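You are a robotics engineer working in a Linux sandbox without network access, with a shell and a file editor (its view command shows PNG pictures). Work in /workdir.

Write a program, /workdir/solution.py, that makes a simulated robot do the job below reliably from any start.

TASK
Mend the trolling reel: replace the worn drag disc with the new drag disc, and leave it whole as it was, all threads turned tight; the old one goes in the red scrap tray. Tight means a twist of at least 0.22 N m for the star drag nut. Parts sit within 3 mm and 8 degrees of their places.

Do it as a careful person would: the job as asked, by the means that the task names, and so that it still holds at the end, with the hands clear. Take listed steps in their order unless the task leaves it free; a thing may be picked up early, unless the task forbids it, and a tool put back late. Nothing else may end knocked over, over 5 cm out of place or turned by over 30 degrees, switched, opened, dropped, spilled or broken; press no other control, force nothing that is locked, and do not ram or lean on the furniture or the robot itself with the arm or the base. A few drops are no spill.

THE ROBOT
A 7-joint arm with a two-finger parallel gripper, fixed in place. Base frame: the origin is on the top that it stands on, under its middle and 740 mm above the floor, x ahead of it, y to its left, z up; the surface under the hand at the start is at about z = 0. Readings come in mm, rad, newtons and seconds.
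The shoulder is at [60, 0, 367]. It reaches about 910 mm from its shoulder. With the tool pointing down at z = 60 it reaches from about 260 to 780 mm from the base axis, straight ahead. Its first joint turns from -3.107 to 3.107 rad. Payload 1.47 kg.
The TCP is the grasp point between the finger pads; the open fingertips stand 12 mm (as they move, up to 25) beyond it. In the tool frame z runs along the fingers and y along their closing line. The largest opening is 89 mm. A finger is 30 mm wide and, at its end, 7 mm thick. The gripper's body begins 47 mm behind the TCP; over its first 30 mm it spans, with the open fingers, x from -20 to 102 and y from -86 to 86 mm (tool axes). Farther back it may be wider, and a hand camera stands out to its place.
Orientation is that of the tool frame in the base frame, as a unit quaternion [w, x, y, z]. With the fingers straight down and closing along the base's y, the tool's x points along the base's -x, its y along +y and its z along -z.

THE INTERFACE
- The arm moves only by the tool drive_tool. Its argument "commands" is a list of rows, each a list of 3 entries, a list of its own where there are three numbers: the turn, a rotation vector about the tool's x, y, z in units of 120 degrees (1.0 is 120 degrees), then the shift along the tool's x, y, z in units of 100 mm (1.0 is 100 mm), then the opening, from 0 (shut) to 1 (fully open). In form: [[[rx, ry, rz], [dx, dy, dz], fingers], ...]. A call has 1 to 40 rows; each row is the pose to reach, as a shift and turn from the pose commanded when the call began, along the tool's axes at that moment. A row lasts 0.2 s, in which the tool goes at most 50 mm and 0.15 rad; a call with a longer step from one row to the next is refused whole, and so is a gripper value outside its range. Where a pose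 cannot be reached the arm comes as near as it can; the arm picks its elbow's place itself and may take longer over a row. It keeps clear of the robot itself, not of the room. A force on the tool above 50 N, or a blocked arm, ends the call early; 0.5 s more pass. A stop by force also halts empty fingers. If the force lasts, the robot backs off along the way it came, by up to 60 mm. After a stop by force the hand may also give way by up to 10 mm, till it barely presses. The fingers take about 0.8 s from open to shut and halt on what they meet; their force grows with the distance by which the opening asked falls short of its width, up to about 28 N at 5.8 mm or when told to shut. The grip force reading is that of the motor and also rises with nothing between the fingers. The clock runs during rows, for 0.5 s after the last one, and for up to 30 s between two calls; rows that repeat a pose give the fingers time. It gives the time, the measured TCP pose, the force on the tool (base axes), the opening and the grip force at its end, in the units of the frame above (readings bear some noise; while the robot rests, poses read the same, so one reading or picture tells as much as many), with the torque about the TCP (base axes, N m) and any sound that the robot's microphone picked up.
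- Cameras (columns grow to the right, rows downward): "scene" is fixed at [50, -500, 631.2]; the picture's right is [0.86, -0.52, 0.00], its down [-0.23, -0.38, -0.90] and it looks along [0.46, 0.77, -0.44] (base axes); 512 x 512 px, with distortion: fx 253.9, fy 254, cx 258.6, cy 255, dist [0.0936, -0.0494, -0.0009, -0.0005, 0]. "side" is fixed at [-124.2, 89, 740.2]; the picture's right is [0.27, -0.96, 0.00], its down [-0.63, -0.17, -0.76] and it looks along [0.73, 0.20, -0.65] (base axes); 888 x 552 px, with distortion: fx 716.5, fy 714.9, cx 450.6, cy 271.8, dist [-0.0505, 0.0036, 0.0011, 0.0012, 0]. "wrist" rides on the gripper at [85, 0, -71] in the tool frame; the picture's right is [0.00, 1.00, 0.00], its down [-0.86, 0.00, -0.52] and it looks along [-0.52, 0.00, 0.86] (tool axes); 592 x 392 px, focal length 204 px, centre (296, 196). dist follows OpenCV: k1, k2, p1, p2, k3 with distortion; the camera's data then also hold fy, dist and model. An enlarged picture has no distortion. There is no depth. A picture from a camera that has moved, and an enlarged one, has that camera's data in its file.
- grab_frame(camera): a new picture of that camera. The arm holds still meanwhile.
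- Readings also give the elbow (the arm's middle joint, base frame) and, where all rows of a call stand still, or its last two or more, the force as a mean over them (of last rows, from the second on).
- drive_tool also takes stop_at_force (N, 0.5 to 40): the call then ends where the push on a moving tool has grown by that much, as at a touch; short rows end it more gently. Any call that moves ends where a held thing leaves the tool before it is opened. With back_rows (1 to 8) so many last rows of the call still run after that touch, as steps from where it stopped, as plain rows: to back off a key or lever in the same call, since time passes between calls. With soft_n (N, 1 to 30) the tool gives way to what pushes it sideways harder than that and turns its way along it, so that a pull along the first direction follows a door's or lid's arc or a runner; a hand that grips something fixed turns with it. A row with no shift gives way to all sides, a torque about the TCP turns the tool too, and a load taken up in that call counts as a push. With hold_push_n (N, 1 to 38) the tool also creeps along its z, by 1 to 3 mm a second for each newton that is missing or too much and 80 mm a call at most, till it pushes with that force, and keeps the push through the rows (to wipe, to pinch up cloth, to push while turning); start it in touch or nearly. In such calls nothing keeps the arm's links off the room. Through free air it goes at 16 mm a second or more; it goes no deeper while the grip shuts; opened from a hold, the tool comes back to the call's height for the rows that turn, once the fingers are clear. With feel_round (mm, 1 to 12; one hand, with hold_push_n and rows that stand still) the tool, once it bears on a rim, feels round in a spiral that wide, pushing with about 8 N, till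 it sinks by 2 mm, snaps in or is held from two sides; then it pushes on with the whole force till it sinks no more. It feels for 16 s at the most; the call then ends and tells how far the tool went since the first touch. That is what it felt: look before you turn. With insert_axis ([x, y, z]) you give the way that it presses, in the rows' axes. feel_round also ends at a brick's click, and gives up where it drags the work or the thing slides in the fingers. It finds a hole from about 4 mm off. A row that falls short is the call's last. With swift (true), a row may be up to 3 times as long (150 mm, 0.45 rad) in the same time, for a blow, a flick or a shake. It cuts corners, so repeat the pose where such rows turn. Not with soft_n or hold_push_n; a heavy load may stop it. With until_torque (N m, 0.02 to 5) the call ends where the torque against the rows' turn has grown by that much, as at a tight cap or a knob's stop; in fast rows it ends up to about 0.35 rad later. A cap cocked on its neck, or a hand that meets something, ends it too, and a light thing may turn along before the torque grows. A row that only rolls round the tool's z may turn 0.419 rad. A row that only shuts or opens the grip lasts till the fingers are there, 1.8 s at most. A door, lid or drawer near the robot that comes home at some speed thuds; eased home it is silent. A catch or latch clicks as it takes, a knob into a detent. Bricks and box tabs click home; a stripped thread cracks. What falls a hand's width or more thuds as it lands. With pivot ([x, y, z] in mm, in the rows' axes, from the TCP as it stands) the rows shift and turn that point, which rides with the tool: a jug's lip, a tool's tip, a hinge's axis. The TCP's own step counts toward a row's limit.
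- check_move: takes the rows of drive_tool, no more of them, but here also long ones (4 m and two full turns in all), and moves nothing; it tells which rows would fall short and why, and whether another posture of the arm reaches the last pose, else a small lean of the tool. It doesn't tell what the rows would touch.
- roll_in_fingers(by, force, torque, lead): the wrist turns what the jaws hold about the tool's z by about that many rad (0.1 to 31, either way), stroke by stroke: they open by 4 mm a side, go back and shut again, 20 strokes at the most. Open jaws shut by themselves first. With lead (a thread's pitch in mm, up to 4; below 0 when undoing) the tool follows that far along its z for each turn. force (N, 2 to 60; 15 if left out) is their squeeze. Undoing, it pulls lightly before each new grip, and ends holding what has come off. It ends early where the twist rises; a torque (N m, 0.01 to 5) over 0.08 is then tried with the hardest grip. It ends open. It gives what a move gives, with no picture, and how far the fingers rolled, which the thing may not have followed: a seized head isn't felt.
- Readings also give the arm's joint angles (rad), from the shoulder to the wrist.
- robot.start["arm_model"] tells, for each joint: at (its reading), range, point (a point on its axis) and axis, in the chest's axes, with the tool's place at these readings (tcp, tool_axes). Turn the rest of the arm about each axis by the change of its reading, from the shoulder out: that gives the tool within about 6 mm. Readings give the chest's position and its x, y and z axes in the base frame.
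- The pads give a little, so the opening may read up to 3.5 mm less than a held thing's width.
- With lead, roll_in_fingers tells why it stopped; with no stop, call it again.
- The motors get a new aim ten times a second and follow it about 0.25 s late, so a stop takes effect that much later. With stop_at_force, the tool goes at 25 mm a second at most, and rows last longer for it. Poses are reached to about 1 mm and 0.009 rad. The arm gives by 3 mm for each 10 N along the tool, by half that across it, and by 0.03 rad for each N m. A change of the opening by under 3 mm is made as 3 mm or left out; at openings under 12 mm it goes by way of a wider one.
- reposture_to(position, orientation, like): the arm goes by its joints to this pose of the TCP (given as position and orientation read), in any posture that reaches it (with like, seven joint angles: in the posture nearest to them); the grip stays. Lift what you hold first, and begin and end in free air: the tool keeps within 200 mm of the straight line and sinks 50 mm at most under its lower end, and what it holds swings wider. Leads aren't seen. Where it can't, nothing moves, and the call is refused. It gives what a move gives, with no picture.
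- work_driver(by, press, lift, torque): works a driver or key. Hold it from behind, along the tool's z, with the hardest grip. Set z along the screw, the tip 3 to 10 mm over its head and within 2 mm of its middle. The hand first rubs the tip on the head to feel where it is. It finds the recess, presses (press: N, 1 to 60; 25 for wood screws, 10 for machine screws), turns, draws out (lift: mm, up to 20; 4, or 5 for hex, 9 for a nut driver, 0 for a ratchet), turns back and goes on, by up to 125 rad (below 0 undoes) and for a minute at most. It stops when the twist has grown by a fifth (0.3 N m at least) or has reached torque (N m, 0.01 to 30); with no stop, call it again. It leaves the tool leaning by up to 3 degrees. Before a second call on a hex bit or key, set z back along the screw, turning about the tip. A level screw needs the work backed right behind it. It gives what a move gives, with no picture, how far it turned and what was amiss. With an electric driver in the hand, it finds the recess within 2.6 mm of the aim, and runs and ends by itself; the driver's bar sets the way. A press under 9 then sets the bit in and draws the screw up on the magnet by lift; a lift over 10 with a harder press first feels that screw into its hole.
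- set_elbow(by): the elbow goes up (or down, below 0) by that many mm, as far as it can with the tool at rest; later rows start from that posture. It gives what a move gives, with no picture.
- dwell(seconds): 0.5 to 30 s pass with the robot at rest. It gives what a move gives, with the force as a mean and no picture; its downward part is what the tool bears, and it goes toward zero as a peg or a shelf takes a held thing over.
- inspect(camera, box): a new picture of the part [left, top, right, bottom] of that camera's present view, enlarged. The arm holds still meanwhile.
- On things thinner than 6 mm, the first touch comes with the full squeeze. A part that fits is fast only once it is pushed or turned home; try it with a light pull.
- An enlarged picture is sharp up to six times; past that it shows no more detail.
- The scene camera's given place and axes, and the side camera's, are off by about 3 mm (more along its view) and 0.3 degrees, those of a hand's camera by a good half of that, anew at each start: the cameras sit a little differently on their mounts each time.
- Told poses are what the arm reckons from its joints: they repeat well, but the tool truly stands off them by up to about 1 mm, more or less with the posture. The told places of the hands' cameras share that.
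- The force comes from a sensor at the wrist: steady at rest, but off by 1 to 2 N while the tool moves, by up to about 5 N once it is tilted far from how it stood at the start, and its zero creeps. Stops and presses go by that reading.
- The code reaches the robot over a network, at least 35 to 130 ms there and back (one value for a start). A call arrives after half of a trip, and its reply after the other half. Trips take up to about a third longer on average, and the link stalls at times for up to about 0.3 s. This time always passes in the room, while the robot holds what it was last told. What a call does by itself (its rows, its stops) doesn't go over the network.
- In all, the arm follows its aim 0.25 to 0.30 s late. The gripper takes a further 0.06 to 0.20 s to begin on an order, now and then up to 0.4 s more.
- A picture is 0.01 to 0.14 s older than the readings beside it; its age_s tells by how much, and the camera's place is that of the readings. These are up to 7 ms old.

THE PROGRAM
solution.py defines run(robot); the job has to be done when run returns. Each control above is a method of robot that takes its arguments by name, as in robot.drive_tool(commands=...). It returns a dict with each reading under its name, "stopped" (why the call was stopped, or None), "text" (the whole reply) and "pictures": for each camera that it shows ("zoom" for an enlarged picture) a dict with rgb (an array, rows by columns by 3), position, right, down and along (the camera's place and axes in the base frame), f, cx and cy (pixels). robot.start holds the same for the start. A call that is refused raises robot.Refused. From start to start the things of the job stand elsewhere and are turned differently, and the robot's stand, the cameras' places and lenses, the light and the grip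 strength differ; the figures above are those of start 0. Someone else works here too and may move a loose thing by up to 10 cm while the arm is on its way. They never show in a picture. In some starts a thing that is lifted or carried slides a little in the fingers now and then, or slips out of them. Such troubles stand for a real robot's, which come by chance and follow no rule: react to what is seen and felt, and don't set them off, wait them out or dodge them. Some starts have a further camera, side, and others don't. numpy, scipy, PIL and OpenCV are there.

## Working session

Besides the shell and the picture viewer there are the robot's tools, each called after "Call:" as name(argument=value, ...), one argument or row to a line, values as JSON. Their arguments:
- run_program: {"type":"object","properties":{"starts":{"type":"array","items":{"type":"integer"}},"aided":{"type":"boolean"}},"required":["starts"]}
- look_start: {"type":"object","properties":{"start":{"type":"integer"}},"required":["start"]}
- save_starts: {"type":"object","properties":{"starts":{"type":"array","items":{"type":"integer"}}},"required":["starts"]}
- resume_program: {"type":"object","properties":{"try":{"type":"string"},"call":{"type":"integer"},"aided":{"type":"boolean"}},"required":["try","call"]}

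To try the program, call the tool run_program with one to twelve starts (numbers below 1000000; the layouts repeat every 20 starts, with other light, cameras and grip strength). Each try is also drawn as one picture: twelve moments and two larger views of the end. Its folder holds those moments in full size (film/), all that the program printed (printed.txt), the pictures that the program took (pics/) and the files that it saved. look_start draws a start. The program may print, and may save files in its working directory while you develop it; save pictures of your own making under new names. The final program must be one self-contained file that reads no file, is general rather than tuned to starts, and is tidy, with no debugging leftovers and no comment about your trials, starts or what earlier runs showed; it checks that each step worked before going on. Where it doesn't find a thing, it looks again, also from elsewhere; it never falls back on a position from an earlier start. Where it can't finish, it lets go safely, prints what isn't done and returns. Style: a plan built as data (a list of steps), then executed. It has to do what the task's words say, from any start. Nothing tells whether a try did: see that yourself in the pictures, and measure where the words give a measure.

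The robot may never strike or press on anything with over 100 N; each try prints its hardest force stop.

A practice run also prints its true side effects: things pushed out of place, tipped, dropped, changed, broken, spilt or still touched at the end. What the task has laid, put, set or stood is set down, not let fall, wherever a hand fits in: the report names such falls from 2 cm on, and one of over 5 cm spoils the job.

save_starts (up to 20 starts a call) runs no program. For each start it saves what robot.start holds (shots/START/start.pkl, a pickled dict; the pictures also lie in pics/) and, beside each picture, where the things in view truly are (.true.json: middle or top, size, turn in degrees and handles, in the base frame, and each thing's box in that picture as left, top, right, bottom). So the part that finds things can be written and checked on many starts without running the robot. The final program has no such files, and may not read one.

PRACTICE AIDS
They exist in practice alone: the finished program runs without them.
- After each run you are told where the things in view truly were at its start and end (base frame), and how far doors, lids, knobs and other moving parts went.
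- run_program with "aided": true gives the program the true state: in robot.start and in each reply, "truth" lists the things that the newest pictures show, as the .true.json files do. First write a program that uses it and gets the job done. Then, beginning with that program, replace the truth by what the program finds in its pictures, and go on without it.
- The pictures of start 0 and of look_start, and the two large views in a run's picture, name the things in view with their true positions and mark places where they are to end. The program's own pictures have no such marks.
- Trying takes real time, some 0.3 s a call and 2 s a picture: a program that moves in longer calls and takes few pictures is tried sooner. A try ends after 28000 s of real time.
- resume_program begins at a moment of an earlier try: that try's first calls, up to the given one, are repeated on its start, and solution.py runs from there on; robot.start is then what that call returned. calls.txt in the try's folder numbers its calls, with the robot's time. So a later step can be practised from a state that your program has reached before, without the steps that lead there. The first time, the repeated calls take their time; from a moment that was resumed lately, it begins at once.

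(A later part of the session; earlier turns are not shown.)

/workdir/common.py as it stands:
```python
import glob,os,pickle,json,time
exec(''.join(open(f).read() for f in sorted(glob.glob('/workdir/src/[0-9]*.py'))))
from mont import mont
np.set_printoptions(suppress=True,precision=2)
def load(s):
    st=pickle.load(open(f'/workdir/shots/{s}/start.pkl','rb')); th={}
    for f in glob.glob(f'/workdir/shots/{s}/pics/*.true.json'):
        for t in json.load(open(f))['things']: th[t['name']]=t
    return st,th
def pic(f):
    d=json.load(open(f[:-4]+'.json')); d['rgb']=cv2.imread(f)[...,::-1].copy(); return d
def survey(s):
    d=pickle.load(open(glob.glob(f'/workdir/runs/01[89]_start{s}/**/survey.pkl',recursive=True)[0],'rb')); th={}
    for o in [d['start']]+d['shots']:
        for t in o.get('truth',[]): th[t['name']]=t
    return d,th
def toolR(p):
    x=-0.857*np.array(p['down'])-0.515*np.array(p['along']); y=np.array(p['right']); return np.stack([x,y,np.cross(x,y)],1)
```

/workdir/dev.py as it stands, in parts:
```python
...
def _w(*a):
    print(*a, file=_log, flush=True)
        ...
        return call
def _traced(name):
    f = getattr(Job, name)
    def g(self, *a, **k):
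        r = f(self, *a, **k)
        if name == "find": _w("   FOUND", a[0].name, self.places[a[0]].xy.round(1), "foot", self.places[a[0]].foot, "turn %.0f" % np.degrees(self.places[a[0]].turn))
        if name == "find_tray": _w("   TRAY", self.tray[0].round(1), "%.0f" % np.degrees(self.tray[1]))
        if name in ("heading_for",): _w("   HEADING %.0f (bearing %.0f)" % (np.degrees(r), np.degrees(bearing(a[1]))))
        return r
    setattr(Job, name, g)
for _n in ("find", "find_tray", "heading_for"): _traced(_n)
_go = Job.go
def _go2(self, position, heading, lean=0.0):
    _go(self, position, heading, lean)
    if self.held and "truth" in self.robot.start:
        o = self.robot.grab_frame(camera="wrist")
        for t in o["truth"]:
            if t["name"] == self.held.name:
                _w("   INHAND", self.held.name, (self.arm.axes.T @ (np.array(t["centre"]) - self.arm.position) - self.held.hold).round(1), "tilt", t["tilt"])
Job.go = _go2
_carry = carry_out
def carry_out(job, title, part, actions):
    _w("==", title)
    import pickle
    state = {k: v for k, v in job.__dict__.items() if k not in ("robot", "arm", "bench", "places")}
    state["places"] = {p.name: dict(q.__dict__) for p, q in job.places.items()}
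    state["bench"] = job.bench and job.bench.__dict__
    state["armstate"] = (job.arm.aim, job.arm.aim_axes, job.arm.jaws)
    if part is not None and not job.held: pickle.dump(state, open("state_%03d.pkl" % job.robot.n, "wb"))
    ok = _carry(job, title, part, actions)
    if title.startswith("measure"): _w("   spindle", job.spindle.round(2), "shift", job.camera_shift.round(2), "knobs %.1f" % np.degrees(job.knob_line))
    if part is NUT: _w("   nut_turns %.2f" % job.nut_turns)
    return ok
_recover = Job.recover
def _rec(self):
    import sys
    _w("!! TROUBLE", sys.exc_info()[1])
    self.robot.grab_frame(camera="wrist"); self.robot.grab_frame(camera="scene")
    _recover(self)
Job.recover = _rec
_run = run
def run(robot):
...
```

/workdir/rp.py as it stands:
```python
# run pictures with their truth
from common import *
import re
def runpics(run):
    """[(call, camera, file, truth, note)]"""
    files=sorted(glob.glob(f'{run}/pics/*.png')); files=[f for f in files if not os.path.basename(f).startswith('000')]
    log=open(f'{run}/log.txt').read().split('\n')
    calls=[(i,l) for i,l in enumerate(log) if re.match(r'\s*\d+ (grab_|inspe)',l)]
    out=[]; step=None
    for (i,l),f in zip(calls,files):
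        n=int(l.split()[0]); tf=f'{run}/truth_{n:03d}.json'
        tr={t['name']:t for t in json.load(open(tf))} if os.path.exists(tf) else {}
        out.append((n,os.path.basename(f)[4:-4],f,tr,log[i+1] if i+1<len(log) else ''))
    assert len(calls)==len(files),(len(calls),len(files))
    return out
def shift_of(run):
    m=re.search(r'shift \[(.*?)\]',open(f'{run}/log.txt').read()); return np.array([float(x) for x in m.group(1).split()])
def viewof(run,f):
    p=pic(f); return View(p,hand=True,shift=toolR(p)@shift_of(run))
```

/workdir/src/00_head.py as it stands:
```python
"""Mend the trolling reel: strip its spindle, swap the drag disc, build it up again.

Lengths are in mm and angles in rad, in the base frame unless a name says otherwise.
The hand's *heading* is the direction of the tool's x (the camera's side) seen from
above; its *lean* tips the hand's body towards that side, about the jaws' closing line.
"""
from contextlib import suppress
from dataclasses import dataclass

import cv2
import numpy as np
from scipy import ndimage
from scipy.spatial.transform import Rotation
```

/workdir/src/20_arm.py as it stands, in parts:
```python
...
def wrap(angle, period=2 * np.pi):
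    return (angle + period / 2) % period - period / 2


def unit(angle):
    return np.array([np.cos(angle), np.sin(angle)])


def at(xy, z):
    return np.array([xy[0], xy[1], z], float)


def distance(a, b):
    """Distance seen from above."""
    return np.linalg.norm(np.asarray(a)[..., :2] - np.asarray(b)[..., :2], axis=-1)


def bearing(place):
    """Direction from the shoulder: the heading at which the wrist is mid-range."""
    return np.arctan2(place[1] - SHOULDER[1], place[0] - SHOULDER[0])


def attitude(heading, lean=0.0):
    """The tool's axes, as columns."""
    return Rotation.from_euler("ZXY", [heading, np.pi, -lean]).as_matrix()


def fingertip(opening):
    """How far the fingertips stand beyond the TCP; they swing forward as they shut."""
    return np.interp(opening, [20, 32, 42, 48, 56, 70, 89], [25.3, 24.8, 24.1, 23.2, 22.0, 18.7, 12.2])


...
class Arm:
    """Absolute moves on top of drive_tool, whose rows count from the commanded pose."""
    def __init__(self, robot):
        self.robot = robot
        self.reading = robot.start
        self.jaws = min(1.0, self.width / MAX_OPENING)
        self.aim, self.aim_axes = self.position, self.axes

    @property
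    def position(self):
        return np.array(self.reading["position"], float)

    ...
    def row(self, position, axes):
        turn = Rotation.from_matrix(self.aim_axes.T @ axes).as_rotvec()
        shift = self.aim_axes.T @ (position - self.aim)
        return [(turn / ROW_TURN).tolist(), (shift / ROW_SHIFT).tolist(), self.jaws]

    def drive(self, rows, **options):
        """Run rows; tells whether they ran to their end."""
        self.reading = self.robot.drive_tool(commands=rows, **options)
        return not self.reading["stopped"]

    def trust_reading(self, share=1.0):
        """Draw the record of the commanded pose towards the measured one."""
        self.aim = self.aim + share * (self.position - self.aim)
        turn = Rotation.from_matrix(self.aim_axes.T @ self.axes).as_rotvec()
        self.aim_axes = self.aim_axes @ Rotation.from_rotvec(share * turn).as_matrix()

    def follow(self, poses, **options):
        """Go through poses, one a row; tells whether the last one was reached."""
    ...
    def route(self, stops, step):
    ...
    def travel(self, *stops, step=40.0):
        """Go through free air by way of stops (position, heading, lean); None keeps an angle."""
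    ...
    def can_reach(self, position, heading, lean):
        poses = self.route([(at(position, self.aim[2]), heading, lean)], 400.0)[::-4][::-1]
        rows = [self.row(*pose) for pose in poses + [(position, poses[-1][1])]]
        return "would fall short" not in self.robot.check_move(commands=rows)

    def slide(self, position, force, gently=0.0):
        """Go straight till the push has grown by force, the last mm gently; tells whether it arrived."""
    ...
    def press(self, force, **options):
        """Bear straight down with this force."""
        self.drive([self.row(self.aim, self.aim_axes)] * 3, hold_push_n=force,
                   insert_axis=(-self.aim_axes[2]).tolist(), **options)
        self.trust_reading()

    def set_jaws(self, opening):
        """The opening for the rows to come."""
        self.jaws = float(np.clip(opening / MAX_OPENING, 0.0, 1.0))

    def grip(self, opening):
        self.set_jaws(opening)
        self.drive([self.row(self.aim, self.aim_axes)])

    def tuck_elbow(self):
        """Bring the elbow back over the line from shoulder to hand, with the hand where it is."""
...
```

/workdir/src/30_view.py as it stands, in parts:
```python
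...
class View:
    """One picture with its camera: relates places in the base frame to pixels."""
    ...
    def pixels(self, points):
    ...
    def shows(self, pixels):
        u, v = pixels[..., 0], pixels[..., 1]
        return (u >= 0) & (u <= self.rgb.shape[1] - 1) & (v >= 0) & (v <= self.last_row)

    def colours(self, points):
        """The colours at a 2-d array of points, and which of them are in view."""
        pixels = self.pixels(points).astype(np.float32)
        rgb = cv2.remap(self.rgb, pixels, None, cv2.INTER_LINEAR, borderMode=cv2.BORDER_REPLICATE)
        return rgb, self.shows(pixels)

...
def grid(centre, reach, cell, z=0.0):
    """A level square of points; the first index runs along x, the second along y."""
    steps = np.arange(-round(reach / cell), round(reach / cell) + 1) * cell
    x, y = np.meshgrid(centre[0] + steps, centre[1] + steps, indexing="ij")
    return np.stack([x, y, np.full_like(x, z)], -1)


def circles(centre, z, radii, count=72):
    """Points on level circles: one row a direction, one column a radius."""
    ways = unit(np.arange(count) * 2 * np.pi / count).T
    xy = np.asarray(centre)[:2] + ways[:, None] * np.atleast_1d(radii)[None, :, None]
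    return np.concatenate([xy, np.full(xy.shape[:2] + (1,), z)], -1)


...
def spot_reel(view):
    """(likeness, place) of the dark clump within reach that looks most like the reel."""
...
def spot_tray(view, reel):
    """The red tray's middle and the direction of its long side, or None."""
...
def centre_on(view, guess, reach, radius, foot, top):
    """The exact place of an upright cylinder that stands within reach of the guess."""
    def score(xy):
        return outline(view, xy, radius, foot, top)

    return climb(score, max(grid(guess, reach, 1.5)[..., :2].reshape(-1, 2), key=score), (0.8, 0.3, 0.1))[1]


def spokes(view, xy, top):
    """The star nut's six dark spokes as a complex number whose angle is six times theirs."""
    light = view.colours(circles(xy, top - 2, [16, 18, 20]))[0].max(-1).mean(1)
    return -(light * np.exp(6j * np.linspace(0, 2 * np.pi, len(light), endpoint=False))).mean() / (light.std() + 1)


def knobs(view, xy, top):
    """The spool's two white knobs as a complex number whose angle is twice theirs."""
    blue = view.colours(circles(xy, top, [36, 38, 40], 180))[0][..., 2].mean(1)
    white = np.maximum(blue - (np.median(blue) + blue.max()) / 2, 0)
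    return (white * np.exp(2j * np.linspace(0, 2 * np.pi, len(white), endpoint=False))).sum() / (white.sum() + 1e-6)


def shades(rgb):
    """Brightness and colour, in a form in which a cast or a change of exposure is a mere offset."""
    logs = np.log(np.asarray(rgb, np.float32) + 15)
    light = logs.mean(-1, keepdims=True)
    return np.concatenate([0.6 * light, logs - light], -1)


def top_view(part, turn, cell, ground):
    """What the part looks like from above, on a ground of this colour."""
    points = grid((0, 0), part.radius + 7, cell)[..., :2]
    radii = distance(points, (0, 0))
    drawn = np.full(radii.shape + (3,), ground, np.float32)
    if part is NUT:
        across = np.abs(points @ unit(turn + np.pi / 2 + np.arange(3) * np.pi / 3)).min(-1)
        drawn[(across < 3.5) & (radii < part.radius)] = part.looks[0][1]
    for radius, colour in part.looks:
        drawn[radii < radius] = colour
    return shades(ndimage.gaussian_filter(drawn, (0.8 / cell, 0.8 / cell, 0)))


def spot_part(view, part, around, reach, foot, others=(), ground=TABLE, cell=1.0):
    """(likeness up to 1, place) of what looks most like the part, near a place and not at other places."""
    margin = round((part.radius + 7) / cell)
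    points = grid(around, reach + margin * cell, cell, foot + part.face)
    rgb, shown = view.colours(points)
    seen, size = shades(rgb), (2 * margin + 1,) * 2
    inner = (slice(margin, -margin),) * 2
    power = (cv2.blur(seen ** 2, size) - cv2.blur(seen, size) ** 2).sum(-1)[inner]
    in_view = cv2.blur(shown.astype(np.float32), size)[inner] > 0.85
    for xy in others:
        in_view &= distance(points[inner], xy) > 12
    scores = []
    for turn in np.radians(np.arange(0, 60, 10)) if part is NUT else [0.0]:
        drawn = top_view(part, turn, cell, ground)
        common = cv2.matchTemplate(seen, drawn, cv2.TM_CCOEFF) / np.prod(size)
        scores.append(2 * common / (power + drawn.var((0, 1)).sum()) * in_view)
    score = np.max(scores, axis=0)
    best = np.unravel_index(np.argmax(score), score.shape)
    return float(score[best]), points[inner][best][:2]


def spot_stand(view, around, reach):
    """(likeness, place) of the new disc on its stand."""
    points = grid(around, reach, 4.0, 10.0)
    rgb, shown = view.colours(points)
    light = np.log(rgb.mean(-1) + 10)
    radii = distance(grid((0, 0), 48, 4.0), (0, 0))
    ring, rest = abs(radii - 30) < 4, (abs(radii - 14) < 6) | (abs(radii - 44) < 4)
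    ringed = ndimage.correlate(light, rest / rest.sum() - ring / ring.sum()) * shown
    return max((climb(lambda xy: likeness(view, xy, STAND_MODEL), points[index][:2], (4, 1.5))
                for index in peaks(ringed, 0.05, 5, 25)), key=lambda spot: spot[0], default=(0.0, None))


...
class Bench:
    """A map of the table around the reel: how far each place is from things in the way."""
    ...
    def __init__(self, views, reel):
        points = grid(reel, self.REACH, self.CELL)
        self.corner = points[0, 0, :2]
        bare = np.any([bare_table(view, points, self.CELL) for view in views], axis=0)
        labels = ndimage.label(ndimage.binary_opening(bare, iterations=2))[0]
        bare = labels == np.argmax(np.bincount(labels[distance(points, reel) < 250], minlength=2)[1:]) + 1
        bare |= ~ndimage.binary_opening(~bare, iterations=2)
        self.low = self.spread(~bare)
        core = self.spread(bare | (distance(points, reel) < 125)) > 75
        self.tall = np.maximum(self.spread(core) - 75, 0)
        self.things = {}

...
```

```bash
cd /workdir && cp -r src src_v1 && cat > src/10_const.py <<'EOF'
SHOULDER = np.array([60.0, 0.0])
MAX_REACH = 760.0
MAX_OPENING = 89.0
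ROW_TURN, ROW_SHIFT, ROWS_A_CALL = np.radians(120), 100.0, 36
CAMERA_OUT = 85.0        # the hand camera's place along the tool's x
FINGERS_BELOW = 0.06     # the fingers show below this slope in the hand camera

SURVEY_HEIGHT = 380.0    # of the TCP, over everything on the table
CLEAR_HEIGHT = 145.0     # what is above this passes over the spindle
JAW_PLAY = 14.0          # the jaws open this much wider than a part
THIRD = 2 * np.pi / 3

SPINDLE_TOP = 127.0
PITCH, THREAD_TURNS = 1.25, 6.0
TIGHT = 0.38             # N m, with a margin over the 0.22 asked for
DISC_LEAN = np.radians(30)       # upright, the palm would meet the spindle before a disc is home
DISC_HOLD = (5.6, 0.0, 18.2)     # a disc's middle in the leaning hand's frame
STAND_RADIUS, STAND_SEAT, STAND_TOP = 34.0, 14.0, 24.0
TRAY_SIZE, TRAY_RIM, TRAY_FLOOR = (90.0, 110.0), 22.0, 4.0

TABLE, WOOD, BLACK = (160, 139, 102), (110, 75, 46), (42, 38, 33)
GOLD, RED, CORK = (140, 110, 45), (150, 48, 38), (175, 144, 92)


@dataclass(frozen=True)
class Part:
    name: str
    seat: float      # height of its underside in the whole reel
    height: float
    radius: float
    width: float     # between the jaws
    depth: float     # of its middle beyond the TCP in the upright hand
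    rim: tuple       # (radius, foot, top) of its clearest round outline, above its underside
    face: float      # height of its largest upper face above its underside
    looks: tuple     # from above: circles (radius, colour), from the outside in
    sides: int = 0   # ways in which the jaws can take it; 0 for any
    loose: float = 0.0  # how far above its seat it rests till it is pushed or screwed on


CAP = Part("spindle cap", 119, 16, 8, 16, 19.5, (8, 0, 12), 13, ((8, RED),), loose=1.0)
NUT = Part("star drag nut", 100, 14, 22, 42, 18.5, (4, 14, 14), 14, ((14, BLACK), (4, (12, 11, 9))),
           sides=6, loose=PITCH * THREAD_TURNS)
SLEEVE = Part("spacer sleeve", 86, 14, 10, 20, 20.3, (5, 14, 14), 14, ((10, (196, 193, 182)), (4.8, BLACK)))
RING = Part("pressure ring", 78, 8, 16, 31, 22.1, (5, 8, 8), 8, ((15.6, (146, 143, 133)), (4.8, BLACK)))
SPOOL = Part("reel spool", 40, 46, 50, 36, 29.5, (5, 38, 38), 26, ((50, GOLD),), sides=2)
WORN_DISC = Part("worn drag disc", 34, 6, 24, 46.5, 21.8, (23.4, 0, 6), 6, ((23.4, (80, 70, 60)), (4.8, BLACK)))
NEW_DISC = Part("new drag disc", 34, 6, 24, 46.5, 21.8, (23.4, 0, 6), 6, ((23.4, CORK), (4.8, WOOD)))
DISCS = (WORN_DISC, NEW_DISC)

# stacks of cylinders (radius, foot, top, colour), from the bottom up
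STAND_MODEL = [(50, 0, 0, TABLE), (STAND_RADIUS, 0, 6, (90, 60, 38)), (23.4, 14, 20, (175, 140, 90)),
               (5, 20, 24, (90, 58, 35))]
REEL_MODEL = [
    (110, 0, 0, TABLE), (68, 0, 18, (93, 64, 38)), (56, 18, 34, (32, 23, 14)),
    (50, 40, 43, (50, 42, 15)), (44, 43, 62, (64, 78, 30)), (50, 62, 66, (125, 103, 50)),
    (18, 66, 78, (110, 79, 28)), (16, 78, 86, (112, 97, 68)), (10, 86, 100, (132, 124, 112)),
    (17, 100, 114, (68, 58, 47)), (8, 119, 135, (142, 62, 48)),
]
EOF
python3 - <<'EOF'
s=open('src/30_view.py').read()
a=s.index('def top_view'); b=s.index('def spot_stand')
s=s[:a]+'''def top_view(part, turn, cell, ground):
    """What the part looks like from above on a ground of this colour, and the weight of each pixel."""
    points = grid((0, 0), part.radius + 7, cell)[..., :2]
    radii = distance(points, (0, 0))
    drawn = np.full(radii.shape + (3,), ground, np.float32)
    if part is NUT:
        across = np.abs(points @ unit(turn + np.pi / 2 + np.arange(3) * np.pi / 3)).min(-1)
        drawn[(across < 3.5) & (radii < part.radius)] = part.looks[0][1]
    for radius, colour in part.looks:
        drawn[radii < radius] = colour
    weight = np.float32(radii < part.radius + 7)
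    return shades(ndimage.gaussian_filter(drawn, (0.8 / cell, 0.8 / cell, 0))), weight / weight.sum()


def part_scores(view, part, around, reach, foot, ground):
    """Places near another, and how much each looks like the part standing there, up to 1."""
    cell = 1.0 if reach < 100 else 2.0
    points = grid(around, reach + part.radius + 7, cell, foot + part.face)
    rgb, shown = view.colours(points)
    seen, scores = shades(rgb), []
    weight = top_view(part, 0.0, cell, ground)[1]
    power = (cv2.filter2D(seen ** 2, -1, weight) - cv2.filter2D(seen, -1, weight) ** 2).sum(-1)
    for turn in np.radians(np.arange(0, 60, 10)) if part is NUT else [0.0]:
        drawn = top_view(part, turn, cell, ground)[0]
        drawn -= np.tensordot(weight, drawn, 2)
        common = sum(cv2.filter2D(seen[..., k], -1, weight * drawn[..., k]) for k in range(4))
        scores.append(2 * common / (power + np.tensordot(weight, drawn ** 2, 2).sum()))
    valid = (cv2.filter2D(np.float32(shown), -1, weight) > 0.85) & (distance(points, around) < reach)
    return points[valid][:, :2], np.max(scores, axis=0)[valid]


'''+s[b:]
a=s.index('        self.low = self.spread(~bare)')
s=s[:a]+'''        self.low = self.spread(~bare) - self.spread(bare)
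        core = self.spread(bare | (distance(points, reel) < 125)) > 75
        self.tall = self.spread(core) - 75
        self.things = {}  # name: (place, radius, top)

    def spread(self, mask):
        return ndimage.distance_transform_edt(~mask) * self.CELL

    def room(self, points, but=None):
        """How far, seen from above, points are from the nearest thing that reaches up to them; below 0 inside."""
        points = np.atleast_2d(points)
        index = ((points[:, :2] - self.corner) / self.CELL).T
        low, tall = (ndimage.map_coordinates(field, index, order=1) for field in (self.low, self.tall))
        gaps = [tall, np.where(points[:, 2] < 17, low, np.inf)]
        gaps += [np.where(points[:, 2] < top + 1, distance(points, xy) - radius, np.inf)
                 for name, (xy, radius, top) in self.things.items() if name != but]
        return np.min(gaps, axis=0)

    def headroom(self, places):
        """How far places are from the nearest thing that is taller than the reel."""
        return self.room(np.insert(np.atleast_2d(places)[:, :2], 2, CLEAR_HEIGHT, axis=1))
'''
open('src/30_view.py','w').write(s)

s=open('src/20_arm.py').read()
s=s.replace('''        self.aim, self.aim_axes = self.position, self.axes

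''','''        self.aim, self.aim_axes = self.position, self.axes
        self.snaps = 0  # how many have been heard

''',1)
s=s.replace('''        return not self.reading["stopped"]
''','''        self.snaps += "heard: snap" in self.reading["text"]
        return not self.reading["stopped"]
''',1)
open('src/20_arm.py','w').write(s)
EOF
cat > src/40_job.py <<'EOF'


# ---------------------------------------------------------------- the job


class Trouble(Exception):
    """A step did not come off as it should; it may be tried again."""


@dataclass
class Place:
    xy: np.ndarray
    foot: float                # height of the part's underside
    turn: float = 0.0          # direction of its spokes or knobs
    on_spindle: bool = False
    fast: bool = False         # screwed or pushed on
    fallen: bool = False       # it may have rolled, and need not lie level


@dataclass
class Hold:
    part: Part
    middle: np.ndarray         # of the part, in the tool frame
    lean: float = 0.0          # of the hand when the part stands upright
    turn: float = 0.0          # the part's, less the hand's heading
    width: float = 0.0
    square: bool = True        # known well enough to be put on a peg

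    def pose(self, xy, foot, heading):
        """Where the TCP is when the part stands so."""
        return at(xy, foot + self.part.height / 2) - attitude(heading, self.lean) @ self.middle


def hand_points(opening):
    """The corners of the hand that come nearest to things, in the tool frame."""
    side = [(x, y, z) for x in (-15, 15) for y, z in ((opening / 2 + 7, 23), (opening / 2 + 30, -15), (86, -47))]
    side += [(60, 25, -47), (102, 25, -47), (130, 25, -71)]
    return np.array([(x, sign * y, z) for x, y, z in side for sign in (-1, 1)], float)


class Job:
    def __init__(self, robot):
        self.robot, self.arm = robot, Arm(robot)
        self.camera_shift = np.zeros(3)  # the hand camera's true place less its told one, in the tool frame
        self.spindle = self.knob_line = self.bench = self.stand = self.tray = None
        self.places = {}
        self.hold = None
        self.misses = []                 # headings at which the fingers missed the part in hand
        self.nut_turns = 0.0             # how far the nut is undone
        self.snaps_before = 0

    # ---- moving

    @property
    def cruise(self):
        """The TCP's height at which the hand and its load pass over the reel."""
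        return CLEAR_HEIGHT + max(20.0, self.hold.middle[2] + self.hold.part.height / 2 if self.hold else 0.0)

    @property
    def held_foot(self):
        """The middle of the held part's underside."""
        return self.arm.position + self.arm.axes @ self.hold.middle - (0, 0, self.hold.part.height / 2)

    def go(self, position, heading, lean=0.0):
        """Up, across and down to a pose."""
        arm, height = self.arm, max(self.cruise, position[2])
        stops = [(at(arm.aim, height), None, None)] if arm.aim[2] < height - 3 else []
        stops += [(at(position, height), heading, lean)] + [(position, heading, lean)] * bool(position[2] < height)
        arrived = arm.travel(*stops)
        self.check_hold()
        if not arrived:
            raise Trouble("the arm did not get where it was sent")

    def check_hold(self):
        """Notice if the held part has shifted in the fingers, and raise if it has left them."""
        hold, arm = self.hold, self.arm
        if not hold:
            return
        if arm.reading["stopped"] or abs(arm.width - hold.width) > 2.5:
            arm.grip(0)
        if arm.width < 12:
            self.lose_hold()
            raise Trouble(f"the {hold.part.name} slipped out of the fingers")
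        hold.square &= abs(arm.width - hold.width) < 2.5

    def lose_hold(self):
        part, xy = self.hold.part, self.held_foot[:2]
        self.hold = None
        if not self.places[part].fast:
            over_spindle = distance(xy, self.spindle) < 6
            self.note(part, self.seat(part) if over_spindle else Place(xy, 0.0, self.places[part].turn, fallen=True))

    def crowding(self, tcp, heading, lean, opening, but=None):
        """A cost for how near the hand in this pose comes to things, and for straining the arm."""
        axes = attitude(heading, lean)
        room = self.bench.room(tcp + hand_points(opening) @ axes.T, but)
        wrist = distance(tcp - 250 * axes[:, 2], SHOULDER)
        return (np.sum(np.maximum(25 - room, 0) ** 2) + 0.05 * np.sum(np.maximum(90 - room, 0) ** 2) * bool(lean)
                + 60 * wrap(heading - bearing(tcp)) ** 2 + (max(wrist - 620, 0) + max(300 - wrist, 0)) ** 2)

    def best_way(self, holds, xy, foot, headings=None):
        """The hold and heading that leave the hand most room at this place, within the arm's reach."""
        def cost(way):
            hold, heading = way
            missed = sum(abs(wrap(heading - miss, np.pi)) < 0.3 for miss in self.misses)
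            return 2000 * missed + 500 * (hold is not holds[0]) + self.crowding(
                hold.pose(xy, foot, heading), heading, hold.lean, hold.part.width + JAW_PLAY, hold.part.name)

        ahead = bearing(xy)
        turns = np.radians(np.arange(-120, 121, 15)) if headings is None else wrap(np.asarray(headings) - ahead)
        for hold, heading in sorted(((hold, ahead + turn) for hold in holds for turn in turns if abs(turn) < 2.2),
                                    key=cost):
            if not hold.lean or self.arm.can_reach(hold.pose(xy, foot, heading), heading, hold.lean):
                return hold, heading
        raise Trouble(f"the {holds[0].part.name} is out of reach")

    def heading_at_reel(self, hold, preferred):
        """A leaning hand comes from the open side; an upright one has its jaws clear of the spool's knobs."""
        if hold.lean:
            return self.best_way([hold], self.spindle, hold.part.seat)[1]
        heading = preferred + wrap(self.knob_line - preferred, np.pi)
        return heading if abs(wrap(heading - bearing(self.spindle))) < 2.2 else heading + np.pi

    # ---- looking

    def hand_view(self):
        picture = self.robot.grab_frame(camera="wrist")["pictures"]["wrist"]
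        return View(picture, hand=True, shift=self.arm.axes @ self.camera_shift)

    def fixed_views(self):
        names = [name for name in self.robot.start["pictures"] if name != "wrist"]
        return [View(self.robot.grab_frame(camera=name)["pictures"][name]) for name in names]

    def look(self, xy, height, beyond, turns=(0.0, 0.5, -0.5, 1.0, -1.0, 1.6, -1.6)):
        """A picture from above xy, with the camera this far beyond it, from the roomiest of these sides."""
        def pose(turn):
            heading = bearing(xy) + turn
            return at(xy - (CAMERA_OUT - beyond) * unit(heading), height), heading

        self.go(*min(map(pose, turns), key=lambda way: self.crowding(*way, 0.0, MAX_OPENING)))
        return self.hand_view()

    def outlooks(self, around):
        """Pictures of the table around a place, from ever more sides and from ever farther."""
        def within_reach(xy):
            return SHOULDER + unit(bearing(xy)) * np.clip(distance(xy, SHOULDER), 300, 620)

        for height in (270.0, SURVEY_HEIGHT):
            for turn in (0.0, THIRD, -THIRD):
                if height == SURVEY_HEIGHT or self.bench.headroom(around)[0] > 100:
                    yield self.look(within_reach(around), height, CAMERA_OUT, [turn])
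        for xy in circles(around, 0, 200, 5)[:, 0, :2]:
            yield self.look(within_reach(xy), SURVEY_HEIGHT, CAMERA_OUT, [0.0])

    def find_reel(self):
        arm = self.arm
        views = [View(picture, hand=name == "wrist") for name, picture in self.robot.start["pictures"].items()]
        for ahead in (None, 0.7, 1.4, 0.0, -0.7, -1.4):
            if ahead is not None:
                self.go(at(SHOULDER + 420 * unit(ahead), SURVEY_HEIGHT), ahead)
                views = [self.hand_view()] + self.fixed_views()
            score, xy = max((spot_reel(view) for view in views), key=lambda spot: spot[0])
            if score > 0.5:
                self.spindle = xy
                break
        else:
            raise Trouble("the reel is not to be seen")
        roll = np.clip(arm.heading - bearing(arm.position), -2.0, 2.0)
        arm.set_jaws(MAX_OPENING)
        self.go(at(xy, SURVEY_HEIGHT), bearing(xy) + roll)
        self.go(at(xy, SURVEY_HEIGHT), bearing(xy))
        arm.tuck_elbow()

    def map_bench(self):
        """Map the free table, and note where the tray and the new disc are."""
        views = []
        for turn in (0.0, THIRD, -THIRD):
            self.go(at(self.spindle, SURVEY_HEIGHT), bearing(self.spindle) + turn)
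            views.append(self.hand_view())
        views += self.fixed_views()
        self.bench = Bench(views, self.spindle)
        score, stand = max((spot_stand(view, self.spindle, 400) for view in views), key=lambda spot: spot[0])
        tray = next(filter(None, (spot_tray(view, self.spindle) for view in views)), None)
        further = self.outlooks(self.spindle)
        while score < 0.55 or not tray:
            view = next(further, None)
            if not view:
                raise Trouble("the new disc or the tray is not to be seen")
            score, stand = max((score, stand), spot_stand(view, self.spindle, 400), key=lambda spot: spot[0])
            tray = tray or spot_tray(view, self.spindle)
        self.note(NEW_DISC, Place(stand, STAND_SEAT))
        self.note_tray(tray)

    def measure_reel(self):
        """Views of the cap from three sides give the spindle's place and the hand camera's error."""
        self.camera_shift = np.zeros(3)
        views, axes = [], []
        for turn in (-THIRD, 0.0, THIRD):
            views.append(self.look(self.spindle, 250.0, 20.0, [turn]))
            axes.append(self.arm.axes)
        radius, foot, top = CAP.rim
        seen = np.concatenate([centre_on(view, self.spindle, 20, radius, CAP.seat + foot, CAP.seat + top)
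                               for view in views])
        terms = np.vstack([np.hstack([np.eye(2), -tool[:2, :2]]) for tool in axes])
        fit = np.linalg.lstsq(terms, seen, rcond=None)[0]
        if np.abs(terms @ fit - seen).max() > 1.0:
            raise Trouble("the views of the cap do not agree")
        self.spindle, self.camera_shift = fit[:2], at(fit[2:], 0)
        for view, tool in zip(views, axes):
            view.origin += tool @ self.camera_shift
        line = np.angle(sum(knobs(view, self.spindle, SPOOL.seat + SPOOL.height) for view in views)) / 2
        self.knob_line = bearing(self.spindle) + wrap(line - bearing(self.spindle), np.pi)
        star = np.angle(sum(spokes(view, self.spindle, NUT.seat + NUT.height) for view in views)) / 6
        self.bench.things.update(bowl=(self.spindle, 57.0, 34.0), spindle=(self.spindle, 5.0, SPINDLE_TOP))
        for part in (SLEEVE, RING, SPOOL, WORN_DISC):
            self.note(part, self.seat(part))
        for part in (CAP, NUT):
            self.note(part, Place(self.spindle, part.seat, star, on_spindle=True, fast=True))

    def seat(self, part):
        """Where the part rests when it is put on the spindle."""
        turn = self.places[part].turn if part is NUT else self.knob_line
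        return Place(self.spindle, part.seat + part.loose, turn, on_spindle=True)

    def note(self, part, place):
        self.places[part] = place
        self.bench.things[part.name] = (place.xy, part.radius, place.foot + part.height)
        if part is NEW_DISC and place.foot == STAND_SEAT:
            self.stand = place.xy

    def note_tray(self, tray):
        self.tray = tray
        self.bench.things["tray"] = (tray[0], max(TRAY_SIZE) / 2, TRAY_RIM)

    def supports(self, part):
        """What a part may lie on: (place, radius, height, colour)."""
        supports = [(self.spindle, np.inf, 0.0, TABLE)]
        if self.places[part].fallen:
            supports += [(self.spindle, 105, 18.0, WOOD), (self.spindle, 56, 26.0, BLACK),
                         (self.stand, STAND_RADIUS, 10.0, WOOD), (self.tray[0], 60, TRAY_FLOOR, RED)]
            supports += [(self.spindle, 56, SPOOL.seat + SPOOL.face, GOLD)] * self.places[SPOOL].on_spindle
        return supports

    def spot(self, view, part, around, reach):
        """(likeness, place, foot) of what looks most like a loose part in this picture."""
        if self.places[part].foot == STAND_SEAT:
            return *spot_stand(view, around, reach + 20), STAND_SEAT
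        best = (0.0, None, 0.0)
        for centre, radius, foot, colour in self.supports(part):
            places, scores = part_scores(view, part, around, reach, foot, colour)
            scores *= (distance(places, centre) < radius) & (self.bench.headroom(places) > 30)
            for other, place in self.places.items():
                scores *= other is part or distance(places, place.xy) > 12
            if scores.max(initial=0) > best[0]:
                best = (scores.max(), places[scores.argmax()], foot)
        return best

    def guesses(self, part):
        """Places where a loose part may be: where it was left, then where pictures show its like."""
        left = self.places[part]
        if not left.fallen:
            yield left.xy
        for count, view in enumerate(self.outlooks(left.xy)):
            score, xy, _ = self.spot(view, part, left.xy, 160 + 30 * count)
            if score > 0.4:
                yield xy

    def find(self, part):
        """Note exactly where a loose part stands."""
        left = self.places[part]
        self.arm.set_jaws(MAX_OPENING)
        for guess in self.guesses(part):
            view = self.look(guess, self.cruise, max(15.0, part.radius - 15))
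            score, xy, foot = self.spot(view, part, guess, 30)
            if score > 0.55:
                break
        else:
            raise Trouble(f"the {part.name} is not to be seen")
        radius, low, high = part.rim
        xy = centre_on(view, xy, 12 if part is SPOOL else 3, radius, foot + low, foot + high)
        turn = left.turn
        if part is NUT:
            turn = np.angle(spokes(view, xy, foot + part.height)) / 6
        if part is SPOOL:
            turn += wrap(np.angle(knobs(view, xy, foot + part.height)) / 2 - turn, np.pi)
        self.note(part, Place(xy, foot, turn, fallen=left.fallen))

    def find_tray(self):
        """Note where the tray is now; gives the picture that shows it."""
        for view in chain([self.look(self.tray[0], 210.0, 60.0)], self.outlooks(self.tray[0])):
            tray = spot_tray(view, self.spindle)
            if tray:
                self.note_tray(tray)
                return view
        raise Trouble("the tray is not to be seen")

    def lies_in_tray(self, part):
        view = self.find_tray()
        return part_scores(view, part, self.tray[0], 32, TRAY_FLOOR, RED)[1].max(initial=0) > 0.55

    # ---- taking

    def way_to_take(self, part):
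        """The hold and heading for a part as it stands."""
        place = self.places[part]
        if part in DISCS and place.foot > 0 and not place.fallen:
            holds = [Hold(part, np.array(DISC_HOLD), DISC_LEAN)]
        else:
            holds = [Hold(part, np.array([x, 0, part.depth]), square=not (x or place.fallen)) for x in (0, -7, 7)]
        if place.on_spindle and part is not NUT:
            return holds[0], self.heading_at_reel(holds[0], self.knob_line)
        headings = place.turn + np.arange(part.sides) * 2 * np.pi / part.sides if part.sides else None
        return self.best_way(holds[:1] if place.on_spindle else holds, place.xy, place.foot, headings)

    def pick(self, part):
        """Shut the fingers on the part; beside a fallen one they first feel for what it lies on."""
        arm = self.arm
        if self.hold:
            return
        if not self.places[part].on_spindle:
            self.find(part)
        place = self.places[part]
        hold, heading = self.way_to_take(part)
        pose = hold.pose(place.xy, place.foot, heading)
        arm.set_jaws(part.width + JAW_PLAY)
        self.go(at(pose, self.cruise if place.on_spindle or place.fallen else pose[2] + 28), heading, hold.lean)
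        if not arm.slide(pose - (0, 0, 6 * place.fallen), 4, gently=5 + 10 * place.fallen):
            hold.square &= arm.position[2] < pose[2] + 3
            arm.rise(1.5, 10)
        arm.grip(0)
        if abs(arm.width - part.width) > (6 if place.fallen else 3):
            self.misses.append(heading)
            if len(self.misses) > 1 and not place.fast:
                self.note(part, Place(place.xy, 0.0, place.turn, fallen=True))
            raise Trouble(f"the fingers shut on {arm.width:.0f} mm, not on the {part.name}")
        hold.turn, hold.width = place.turn - heading, arm.width
        self.hold, self.misses = hold, []

    def square_up(self, part):
        """Set a part that is held askew down and take it afresh; a disc goes by way of its stand."""
        for _ in range(4):
            if self.places[part].fast or self.hold.square and (self.hold.lean or part not in DISCS):
                return
            self.lift(part)
            if self.hold.square:
                self.lower_onto(self.stand, STAND_TOP, STAND_SEAT, self.best_way([self.hold], self.stand, STAND_SEAT)[1])
                self.let_go(Place(self.stand, STAND_SEAT))
            else:
                self.park(part)
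            self.pick(part)
        raise Trouble(f"the {part.name} does not sit squarely in the fingers")

    def comes_away(self, pull):
        """Pull on the held part; if it stays, go back."""
        start = self.arm.aim
        free = self.arm.rise(6, pull, gently=6)
        self.check_hold()
        if not free:
            self.arm.follow([(start, self.arm.aim_axes)] * 2)
        return free

    def pull_off(self, part):
        if self.places[part].fast:
            self.arm.rise(22, 40, gently=22)
            self.places[part].fast = "heard: pop" not in self.arm.reading["text"]
            self.check_hold()
            if self.held_foot[2] < part.seat + 15:
                raise Trouble(f"the {part.name} does not come off")
            self.places[part].fast = False

    def regrip_nut(self, way):
        """Open, roll back for a half-turn stroke this way (1 undoes), and shut on the spokes again.

        Gives the twist that the sensor read while the jaws were open.
        """
        arm, place = self.arm, self.places[NUT]
        start = bearing(self.spindle) - way * np.pi / 2
        arm.grip(NUT.width + JAW_PLAY)
        arm.roll(start + wrap(place.turn - start, np.pi / 3) - arm.heading)
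        pose = self.hold.pose(self.spindle, place.foot, arm.heading)
        if np.linalg.norm(pose - arm.position) > 1.5:
            arm.trust_reading()
            arm.follow([(pose, attitude(arm.heading))] * 2)
        slack = arm.twist
        arm.grip(0)
        if abs(arm.width - NUT.width) > 3:
            self.hold = None
            raise Trouble("the fingers lost the nut's spokes")
        self.hold.width = arm.width
        return slack

    def turn_nut(self, by, **options):
        """Turn the held nut along its thread; tells whether it went all the way."""
        arm, before = self.arm, self.arm.heading
        done = arm.roll(by, PITCH * by / (2 * np.pi), **options)
        self.nut_turns += (arm.heading - before) / (2 * np.pi)
        self.places[NUT].turn = arm.heading
        self.places[NUT].foot = NUT.seat + PITCH * np.clip(self.nut_turns, 0, THREAD_TURNS)
        return done

    def unscrew(self, part):
        while self.places[part].fast:
            self.regrip_nut(1)
            if not self.turn_nut(np.pi) or self.nut_turns > 2 * THREAD_TURNS:
                raise Trouble("the nut does not come undone")
            if self.nut_turns > THREAD_TURNS - 0.7 and self.comes_away(4):
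                self.places[part].fast = False

    def lift(self, part):
        """Draw a loose part straight up, off the spindle or whatever it lies on."""
        arm, place = self.arm, self.places[part]
        if place.fast:
            return
        rise = self.cruise - arm.aim[2] if place.on_spindle or place.fallen else 15.0
        clear = rise < 1 or arm.aim[2] > self.cruise - 3 or arm.rise(rise, 10)
        self.check_hold()
        if not clear:
            place.fast = place.on_spindle and part.loose > 0
            raise Trouble(f"the {part.name} sticks")
        self.bench.things.pop(part.name, None)

    # ---- putting

    def let_go(self, place, play=JAW_PLAY):
        part, self.hold = self.hold.part, None
        self.arm.grip(part.width + play)
        self.note(part, place)
        self.arm.travel((at(self.arm.aim, self.cruise), None, None))

    def parking_place(self, part):
        """The nearest bit of bare table with room for the part and for the hand."""
        points = grid(self.spindle, 300, 8.0).reshape(-1, 3)
        headroom, way = self.bench.headroom(points), distance(points, self.spindle)
        lacks = [max(60, part.radius + 45) - self.bench.room(points, but=part.name), 125 - headroom,
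                 165 + part.radius - way, way - 300, 330 - distance(points, (0, 0)), distance(points, SHOULDER) - 660]
        cost = way + 20 * np.maximum(lacks, 0).sum(0) + 0.8 * np.maximum(200 - headroom, 0)
        return points[np.argmin(cost), :2]

    def park(self, part):
        hold, xy = self.hold, self.parking_place(part)
        heading = self.best_way([hold], xy, 0.0)[1]
        self.go(hold.pose(xy, 30.0, heading), heading, hold.lean)
        touched = not self.arm.slide(hold.pose(xy, -20.0, heading), 3, gently=28)
        self.check_hold()
        foot = self.held_foot[2]
        if not touched or foot > (10 if hold.square else 25):
            self.bench.things[f"unknown {len(self.bench.things)}"] = (xy, 20.0, 25.0)
            raise Trouble("the table is not clear there")
        self.let_go(Place(xy, 0.0, heading + hold.turn))

    def scrap(self, part):
        """Lower the disc into the tray with the hand upright, and look that it lies there."""
        arm = self.arm
        if not self.hold and self.lies_in_tray(part):
            return
        self.pick(part)
        self.lift(part)
        self.find_tray()
        xy, length = self.tray
        heading = bearing(xy) + wrap(length + np.pi / 2 - bearing(xy), np.pi)
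        pose = at(xy, TRAY_FLOOR) - attitude(heading) @ self.hold.middle
        self.go(pose + (0, 0, 45), heading)
        touched = not arm.slide(pose - (0, 0, 4), 3, gently=26)
        self.check_hold()
        if not touched or arm.position[2] > pose[2] + 22:
            raise Trouble("the tray's floor was not felt")
        self.let_go(Place(xy, TRAY_FLOOR, fallen=True), play=10)
        if not self.lies_in_tray(part):
            raise Trouble(f"the {part.name} does not lie in the tray")

    def lower_onto(self, xy, top, seat, heading):
        """Lower the held part down a peg to its seat, feeling for the hole wherever it catches."""
        arm, hold, before = self.arm, self.hold, np.inf
        self.go(hold.pose(xy, top + 13, heading), heading, hold.lean)
        for _ in range(4):
            touched = hold.square and not arm.rise(seat - 9 - self.held_foot[2], 4, gently=15)
            self.check_hold()
            proud = self.held_foot[2] - seat
            if not touched or distance(self.held_foot, xy) > 5:
                break
            if proud < 3 or before - 1 < proud < 7.5:
                return
            before = proud
            arm.press(6, feel_round=4)
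            self.check_hold()
            arm.rise(2, 10)
        hold.square = False
        raise Trouble(f"the {hold.part.name} does not go down its peg")

    def thread_on(self, part):
        if self.places[part].fast:
            return
        self.snaps_before = self.arm.snaps
        place = self.seat(part)
        self.lower_onto(self.spindle, SPINDLE_TOP, place.foot,
                        self.heading_at_reel(self.hold, self.knob_line - self.hold.turn))
        place.turn = self.arm.heading + self.hold.turn
        self.note(part, place)

    def leave(self, part):
        self.let_go(self.places[part])

    def screw_on(self, part):
        """Start the nut on its thread and run it down till it seats."""
        arm, place = self.arm, self.places[part]
        for _ in range(4):
            if place.fast:
                break
            self.nut_turns, place.foot = THREAD_TURNS, part.seat + part.loose
            self.regrip_nut(-1)
            arm.follow([(arm.aim - (0, 0, 1.0), arm.aim_axes)])
            self.turn_nut(-np.pi, until_torque=0.15)
            arm.follow([(arm.aim + (0, 0, 1.0), arm.aim_axes)])
            place.fast = not self.comes_away(4)
            if not place.fast:
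                arm.rise(-12, 3, gently=12)
        if not place.fast:
            self.hold.square = False
            raise Trouble("the nut does not take its thread")
        while self.nut_turns > -3:
            self.regrip_nut(-1)
            if not self.turn_nut(-np.pi, until_torque=0.15):
                break
        if abs(self.nut_turns) > 1.5:
            raise Trouble(f"the nut stopped {self.nut_turns:.1f} turns from its seat")

    def tighten(self, part):
        """Turn on in small steps till the twist, read at rest, is enough twice running."""
        slack, twists = self.regrip_nut(-1), [0.0]
        while min(twists[-2:]) < TIGHT:
            if len(twists) > 25:
                raise Trouble("the nut does not come tight")
            self.turn_nut(-0.04)
            twists.append(self.arm.twist - slack)

    def push_home(self, part):
        """Push the held cap on till it snaps; failing that, press it home with the shut fingertips."""
        arm = self.arm
        if arm.snaps == self.snaps_before:
            arm.press(22, feel_round=3)
        self.let_go(self.seat(part))
        if arm.snaps == self.snaps_before:
            top = at(self.spindle, part.seat + part.height + fingertip(0))
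            arm.set_jaws(0)
            self.go(top + (0, 0, 16), arm.heading)
            arm.slide(top - (0, 0, 6), 3, gently=16)
            for force in (38, 38, 2):
                arm.press(force)
            if abs(arm.position[2] - top[2]) > 2.5:
                arm.rise(16, 10)
                raise Trouble(f"the {part.name} is not home")

    # ---- ending

    def withdraw(self):
        self.go(at(self.arm.aim, 300.0), self.arm.heading)

    def recover(self):
        """After trouble: keep hold of a part only if it comes up freely, and rise clear."""
        arm = self.arm

        def rises():
            return arm.aim[2] > self.cruise - 3 or arm.rise(self.cruise - arm.aim[2], 15)

        if self.hold and (self.places[self.hold.part].fast or not rises()):
            self.lose_hold()
        if not self.hold:
            if arm.jaws == 0:
                arm.grip(arm.width + JAW_PLAY)
            rises()

    def give_up(self):
        """Set down what is held and move clear."""
        for _ in range(3):
            with suppress(Trouble, self.robot.Refused):
                if self.hold:
                    self.park(self.hold.part)
                self.withdraw()
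                return
            self.recover()
EOF
cat > src/50_plan.py <<'EOF'


# ---------------------------------------------------------------- the plan

TRIES = 7
SET_ASIDE = (Job.lift, Job.park)
PUT_ON = (Job.pick, Job.square_up, Job.lift, Job.thread_on)

# (what is to be done, the part that it concerns, the actions that do it)
PLAN = [
    ("find the reel", None, (Job.find_reel,)),
    ("find the tray, the new disc and free table", None, (Job.map_bench,)),
    ("measure the reel", None, (Job.measure_reel,)),
    ("take off the cap", CAP, (Job.pick, Job.pull_off, *SET_ASIDE)),
    ("take off the nut", NUT, (Job.pick, Job.unscrew, *SET_ASIDE)),
    ("take off the sleeve", SLEEVE, (Job.pick, *SET_ASIDE)),
    ("take off the pressure ring", RING, (Job.pick, *SET_ASIDE)),
    ("take off the spool", SPOOL, (Job.pick, *SET_ASIDE)),
    ("take off the worn disc", WORN_DISC, (Job.pick, Job.lift)),
    ("put the worn disc in the tray", WORN_DISC, (Job.scrap,)),
    ("fit the new disc", NEW_DISC, (*PUT_ON, Job.leave)),
    ("fit the spool", SPOOL, (*PUT_ON, Job.leave)),
    ("fit the pressure ring", RING, (*PUT_ON, Job.leave)),
    ("fit the sleeve", SLEEVE, (*PUT_ON, Job.leave)),
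    ("screw the nut tight", NUT, (*PUT_ON, Job.screw_on, Job.tighten, Job.leave)),
    ("push on the cap", CAP, (*PUT_ON, Job.push_home)),
    ("move the hand clear", None, (Job.withdraw,)),
]


def carry_out(job, title, part, actions):
    """Do one step, trying again after trouble; tells whether it is done."""
    for _ in range(TRIES):
        try:
            for action in actions:
                action(job, part) if part else action(job)
            return True
        except (Trouble, job.robot.Refused) as trouble:
            print(f"{title}: {trouble}")
            job.recover()
    return False


def run(robot):
    job = Job(robot)
    for index, step in enumerate(PLAN):
        if not carry_out(job, *step):
            job.give_up()
            print("Not done:", "; ".join(title for title, *_ in PLAN[index:]))
            return
    print("The reel is mended.")
EOF
sed -i 's/^from dataclasses import dataclass/from dataclasses import dataclass\nfrom itertools import chain/' src/00_head.py
python3 - <<'EOF'
s=open('dev.py').read()
a=s.index('def _traced'); b=s.index('_carry = carry_out')
s=s[:a]+'''def _traced(name):
    f = getattr(Job, name)
    def g(self, *a, **k):
        r = f(self, *a, **k)
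        if name == "find": _w("   FOUND", a[0].name, self.places[a[0]].xy.round(1), "foot", self.places[a[0]].foot, "turn %.0f" % np.degrees(self.places[a[0]].turn))
        if name == "spot": _w("   SPOT", a[1].name, "%.2f" % r[0], None if r[1] is None else np.round(r[1]), r[2])
        if name == "lies_in_tray": _w("   INTRAY", r)
        if name == "find_tray": _w("   TRAY", self.tray[0].round(1), "%.0f" % np.degrees(self.tray[1]))
        if name == "best_way": _w("   HEADING %.0f (bearing %.0f)" % (np.degrees(r[1]), np.degrees(bearing(a[1]))), r[0].middle)
        return r
    setattr(Job, name, g)
for _n in ("find", "find_tray", "best_way", "spot", "lies_in_tray"): _traced(_n)
DROPS = {}
_dropped = {}
_step = [None]
_go = Job.go
def _go2(self, position, heading, lean=0.0):
    arm = self.arm
    if self.hold and distance(arm.aim, position) > 100 and _step[0] not in _dropped and DROPS:
        rng = np.random.default_rng(int(abs(self.spindle[0] * 1e4)) + self.robot.n)
        _dropped[_step[0]] = 1
        if rng.random() < DROPS.get(self.hold.part.name.split()[-1], 0):
            height = max(self.cruise, position[2])
            stops = [(at(arm.aim, height), None, None)] if arm.aim[2] < height - 3 else []
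            stops += [(at(position, height), heading, lean)] + [(position, heading, lean)] * bool(position[2] < height)
            poses = arm.route(stops, 40.0)[:34]
            way = np.cumsum([0] + [np.linalg.norm(a[0] - b[0]) for a, b in zip(poses, poses[1:])])
            k = max(int(np.searchsorted(way, rng.random() * way[-1])) - 2, 0)
            rows = [arm.row(*p) for p in poses[:k + 3]]
            for r in rows[k:]: r[2] = (self.hold.part.width + 12) / MAX_OPENING
            _w("   DROP", self.hold.part.name, "at", poses[min(k + 2, len(poses) - 1)][0].round(), "spindle", self.spindle.round())
            arm.drive(rows); arm.trust_reading(); arm.grip(0)
            self.check_hold()
    _go(self, position, heading, lean)
    if self.hold and "truth" in self.robot.start and not DROPS:
        o = self.robot.grab_frame(camera="wrist")
        for t in o["truth"]:
            if t["name"] == self.hold.part.name:
                _w("   INHAND", t["name"], (self.arm.axes.T @ (np.array(t["centre"]) - self.arm.position) - self.hold.middle).round(1), "tilt", t["tilt"])
Job.go = _go2
'''+s[b:]
s=s.replace('''    import pickle
''','''    import pickle
    _step[0] = title
''').replace('"bench", "places")','"bench", "places", "hold")').replace("not job.held","not job.hold")
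s=s.replace('''    self.robot.grab_frame(camera="wrist"); self.robot.grab_frame(camera="scene")\n''','''    self.robot.grab_frame(camera="wrist")\n''')
open('dev.py','w').write(s)
EOF
cat > t7.py <<'EOF'
from rp import *
import sys
runs=sorted(sum((glob.glob(f'runs/{a}*') for a in sys.argv[1:]),[]))
acc={}
def best(v,p,c,reach,foot,g):
    P,S=part_scores(v,p,c,reach,foot,g)
    return (S.max(),P[S.argmax()]) if len(S) else (0,np.zeros(2))
for run in runs:
    for n_,cam,f,tr,note in runpics(run):
        if cam!='wrist' or n_<20 or 'FOUND' not in note and 'TRAY' not in note: continue
        v=viewof(run,f)
        for p in (CAP,NUT,SLEEVE,RING,SPOOL,NEW_DISC,WORN_DISC):
            t=tr.get(p.name)
            if not t: continue
            c=np.array(t['centre']); foot=t['foot_top_z'][0]
            ontable=foot<(15 if p in DISCS else 1) and t['tilt']<3
            g=WOOD if p is NEW_DISC else RED if p is WORN_DISC else TABLE
            f0=14 if p is NEW_DISC else 0
            if ontable and v.shows(v.pixels(circles(c,foot+p.face,[p.radius+7]))).all() and distance(c,v.origin)<170 and v.origin[2]<300:
                sc,xy=best(v,p,c+0.3,10,foot,g)
                acc.setdefault(p.name,[[],[]])[0].append((sc,distance(c,v.origin),distance(xy,c)))
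            if not ontable or distance(c,v.origin)>330:
                sc,xy=best(v,p,v.origin,170,f0,g)
                near=[k for k,u in tr.items() if 'centre' in u and distance(u['centre'],xy)<25]
                if not near or p in DISCS: acc.setdefault(p.name,[[],[]])[1].append((sc,run[-7:],n_,xy.round(),near))
for k,(a,b) in acc.items():
    a=np.array(a).reshape(-1,3); near=a[a[:,1]<45]; far=a[a[:,1]>=45]
    print(k,'near n%d'%len(near),np.sort(near[:,0])[:3],'far n%d'%len(far),np.sort(far[:,0])[:4],'err',a[:,2].max().round(1) if len(a) else '','| false',' '.join('%.2f %s/%d %s'%(x[0],x[1],x[2],x[4]) for x in sorted(b,key=lambda x:-x[0])[:3]))
EOF
time python3 t7.py 021 022
```

```text
spindle cap near n4 [0.86 0.87 0.89] far n31 [0.65 0.65 0.65 0.69] err 6.9 | false 0.56 start13/134 [] 0.51 _start1/134 [] 0.51 _start7/134 []
star drag nut near n15 [0.75 0.76 0.78] far n12 [0.51 0.52 0.55 0.6 ] err 9.3 | false 0.43 start17/134 [] 0.39 start16/117 [] 0.39 start12/134 []
spacer sleeve near n14 [0.76 0.77 0.81] far n12 [0.77 0.77 0.79 0.8 ] err 2.4 | false 0.23 start18/273 [] 0.23 start16/288 [] 0.22 _start0/134 []
pressure ring near n14 [0.7  0.72 0.73] far n2 [0.83 0.84] err 2.1 | false 0.27 _start1/134 [] 0.23 start16/288 [] 0.23 start18/273 []
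worn drag disc near n0 [] far n1 [0.7] err 1.7 | false 0.31 start17/134 [] 0.30 start14/135 [] 0.29 start18/134 ['worn drag disc']
reel spool near n15 [0.39 0.42 0.43] far n4 [0.01 0.02 0.02 0.03] err 10.0 | false 0.27 start16/153 [] 0.21 start14/197 [] 0.20 start14/169 []
new drag disc near n13 [0.62 0.63 0.63] far n1 [0.66] err 2.1 | false 0.43 start16/211 [] 0.40 start13/160 [] 0.40 start14/169 []
real	0m11.449s
user	0m10.810s
sys	0m0.272s
```

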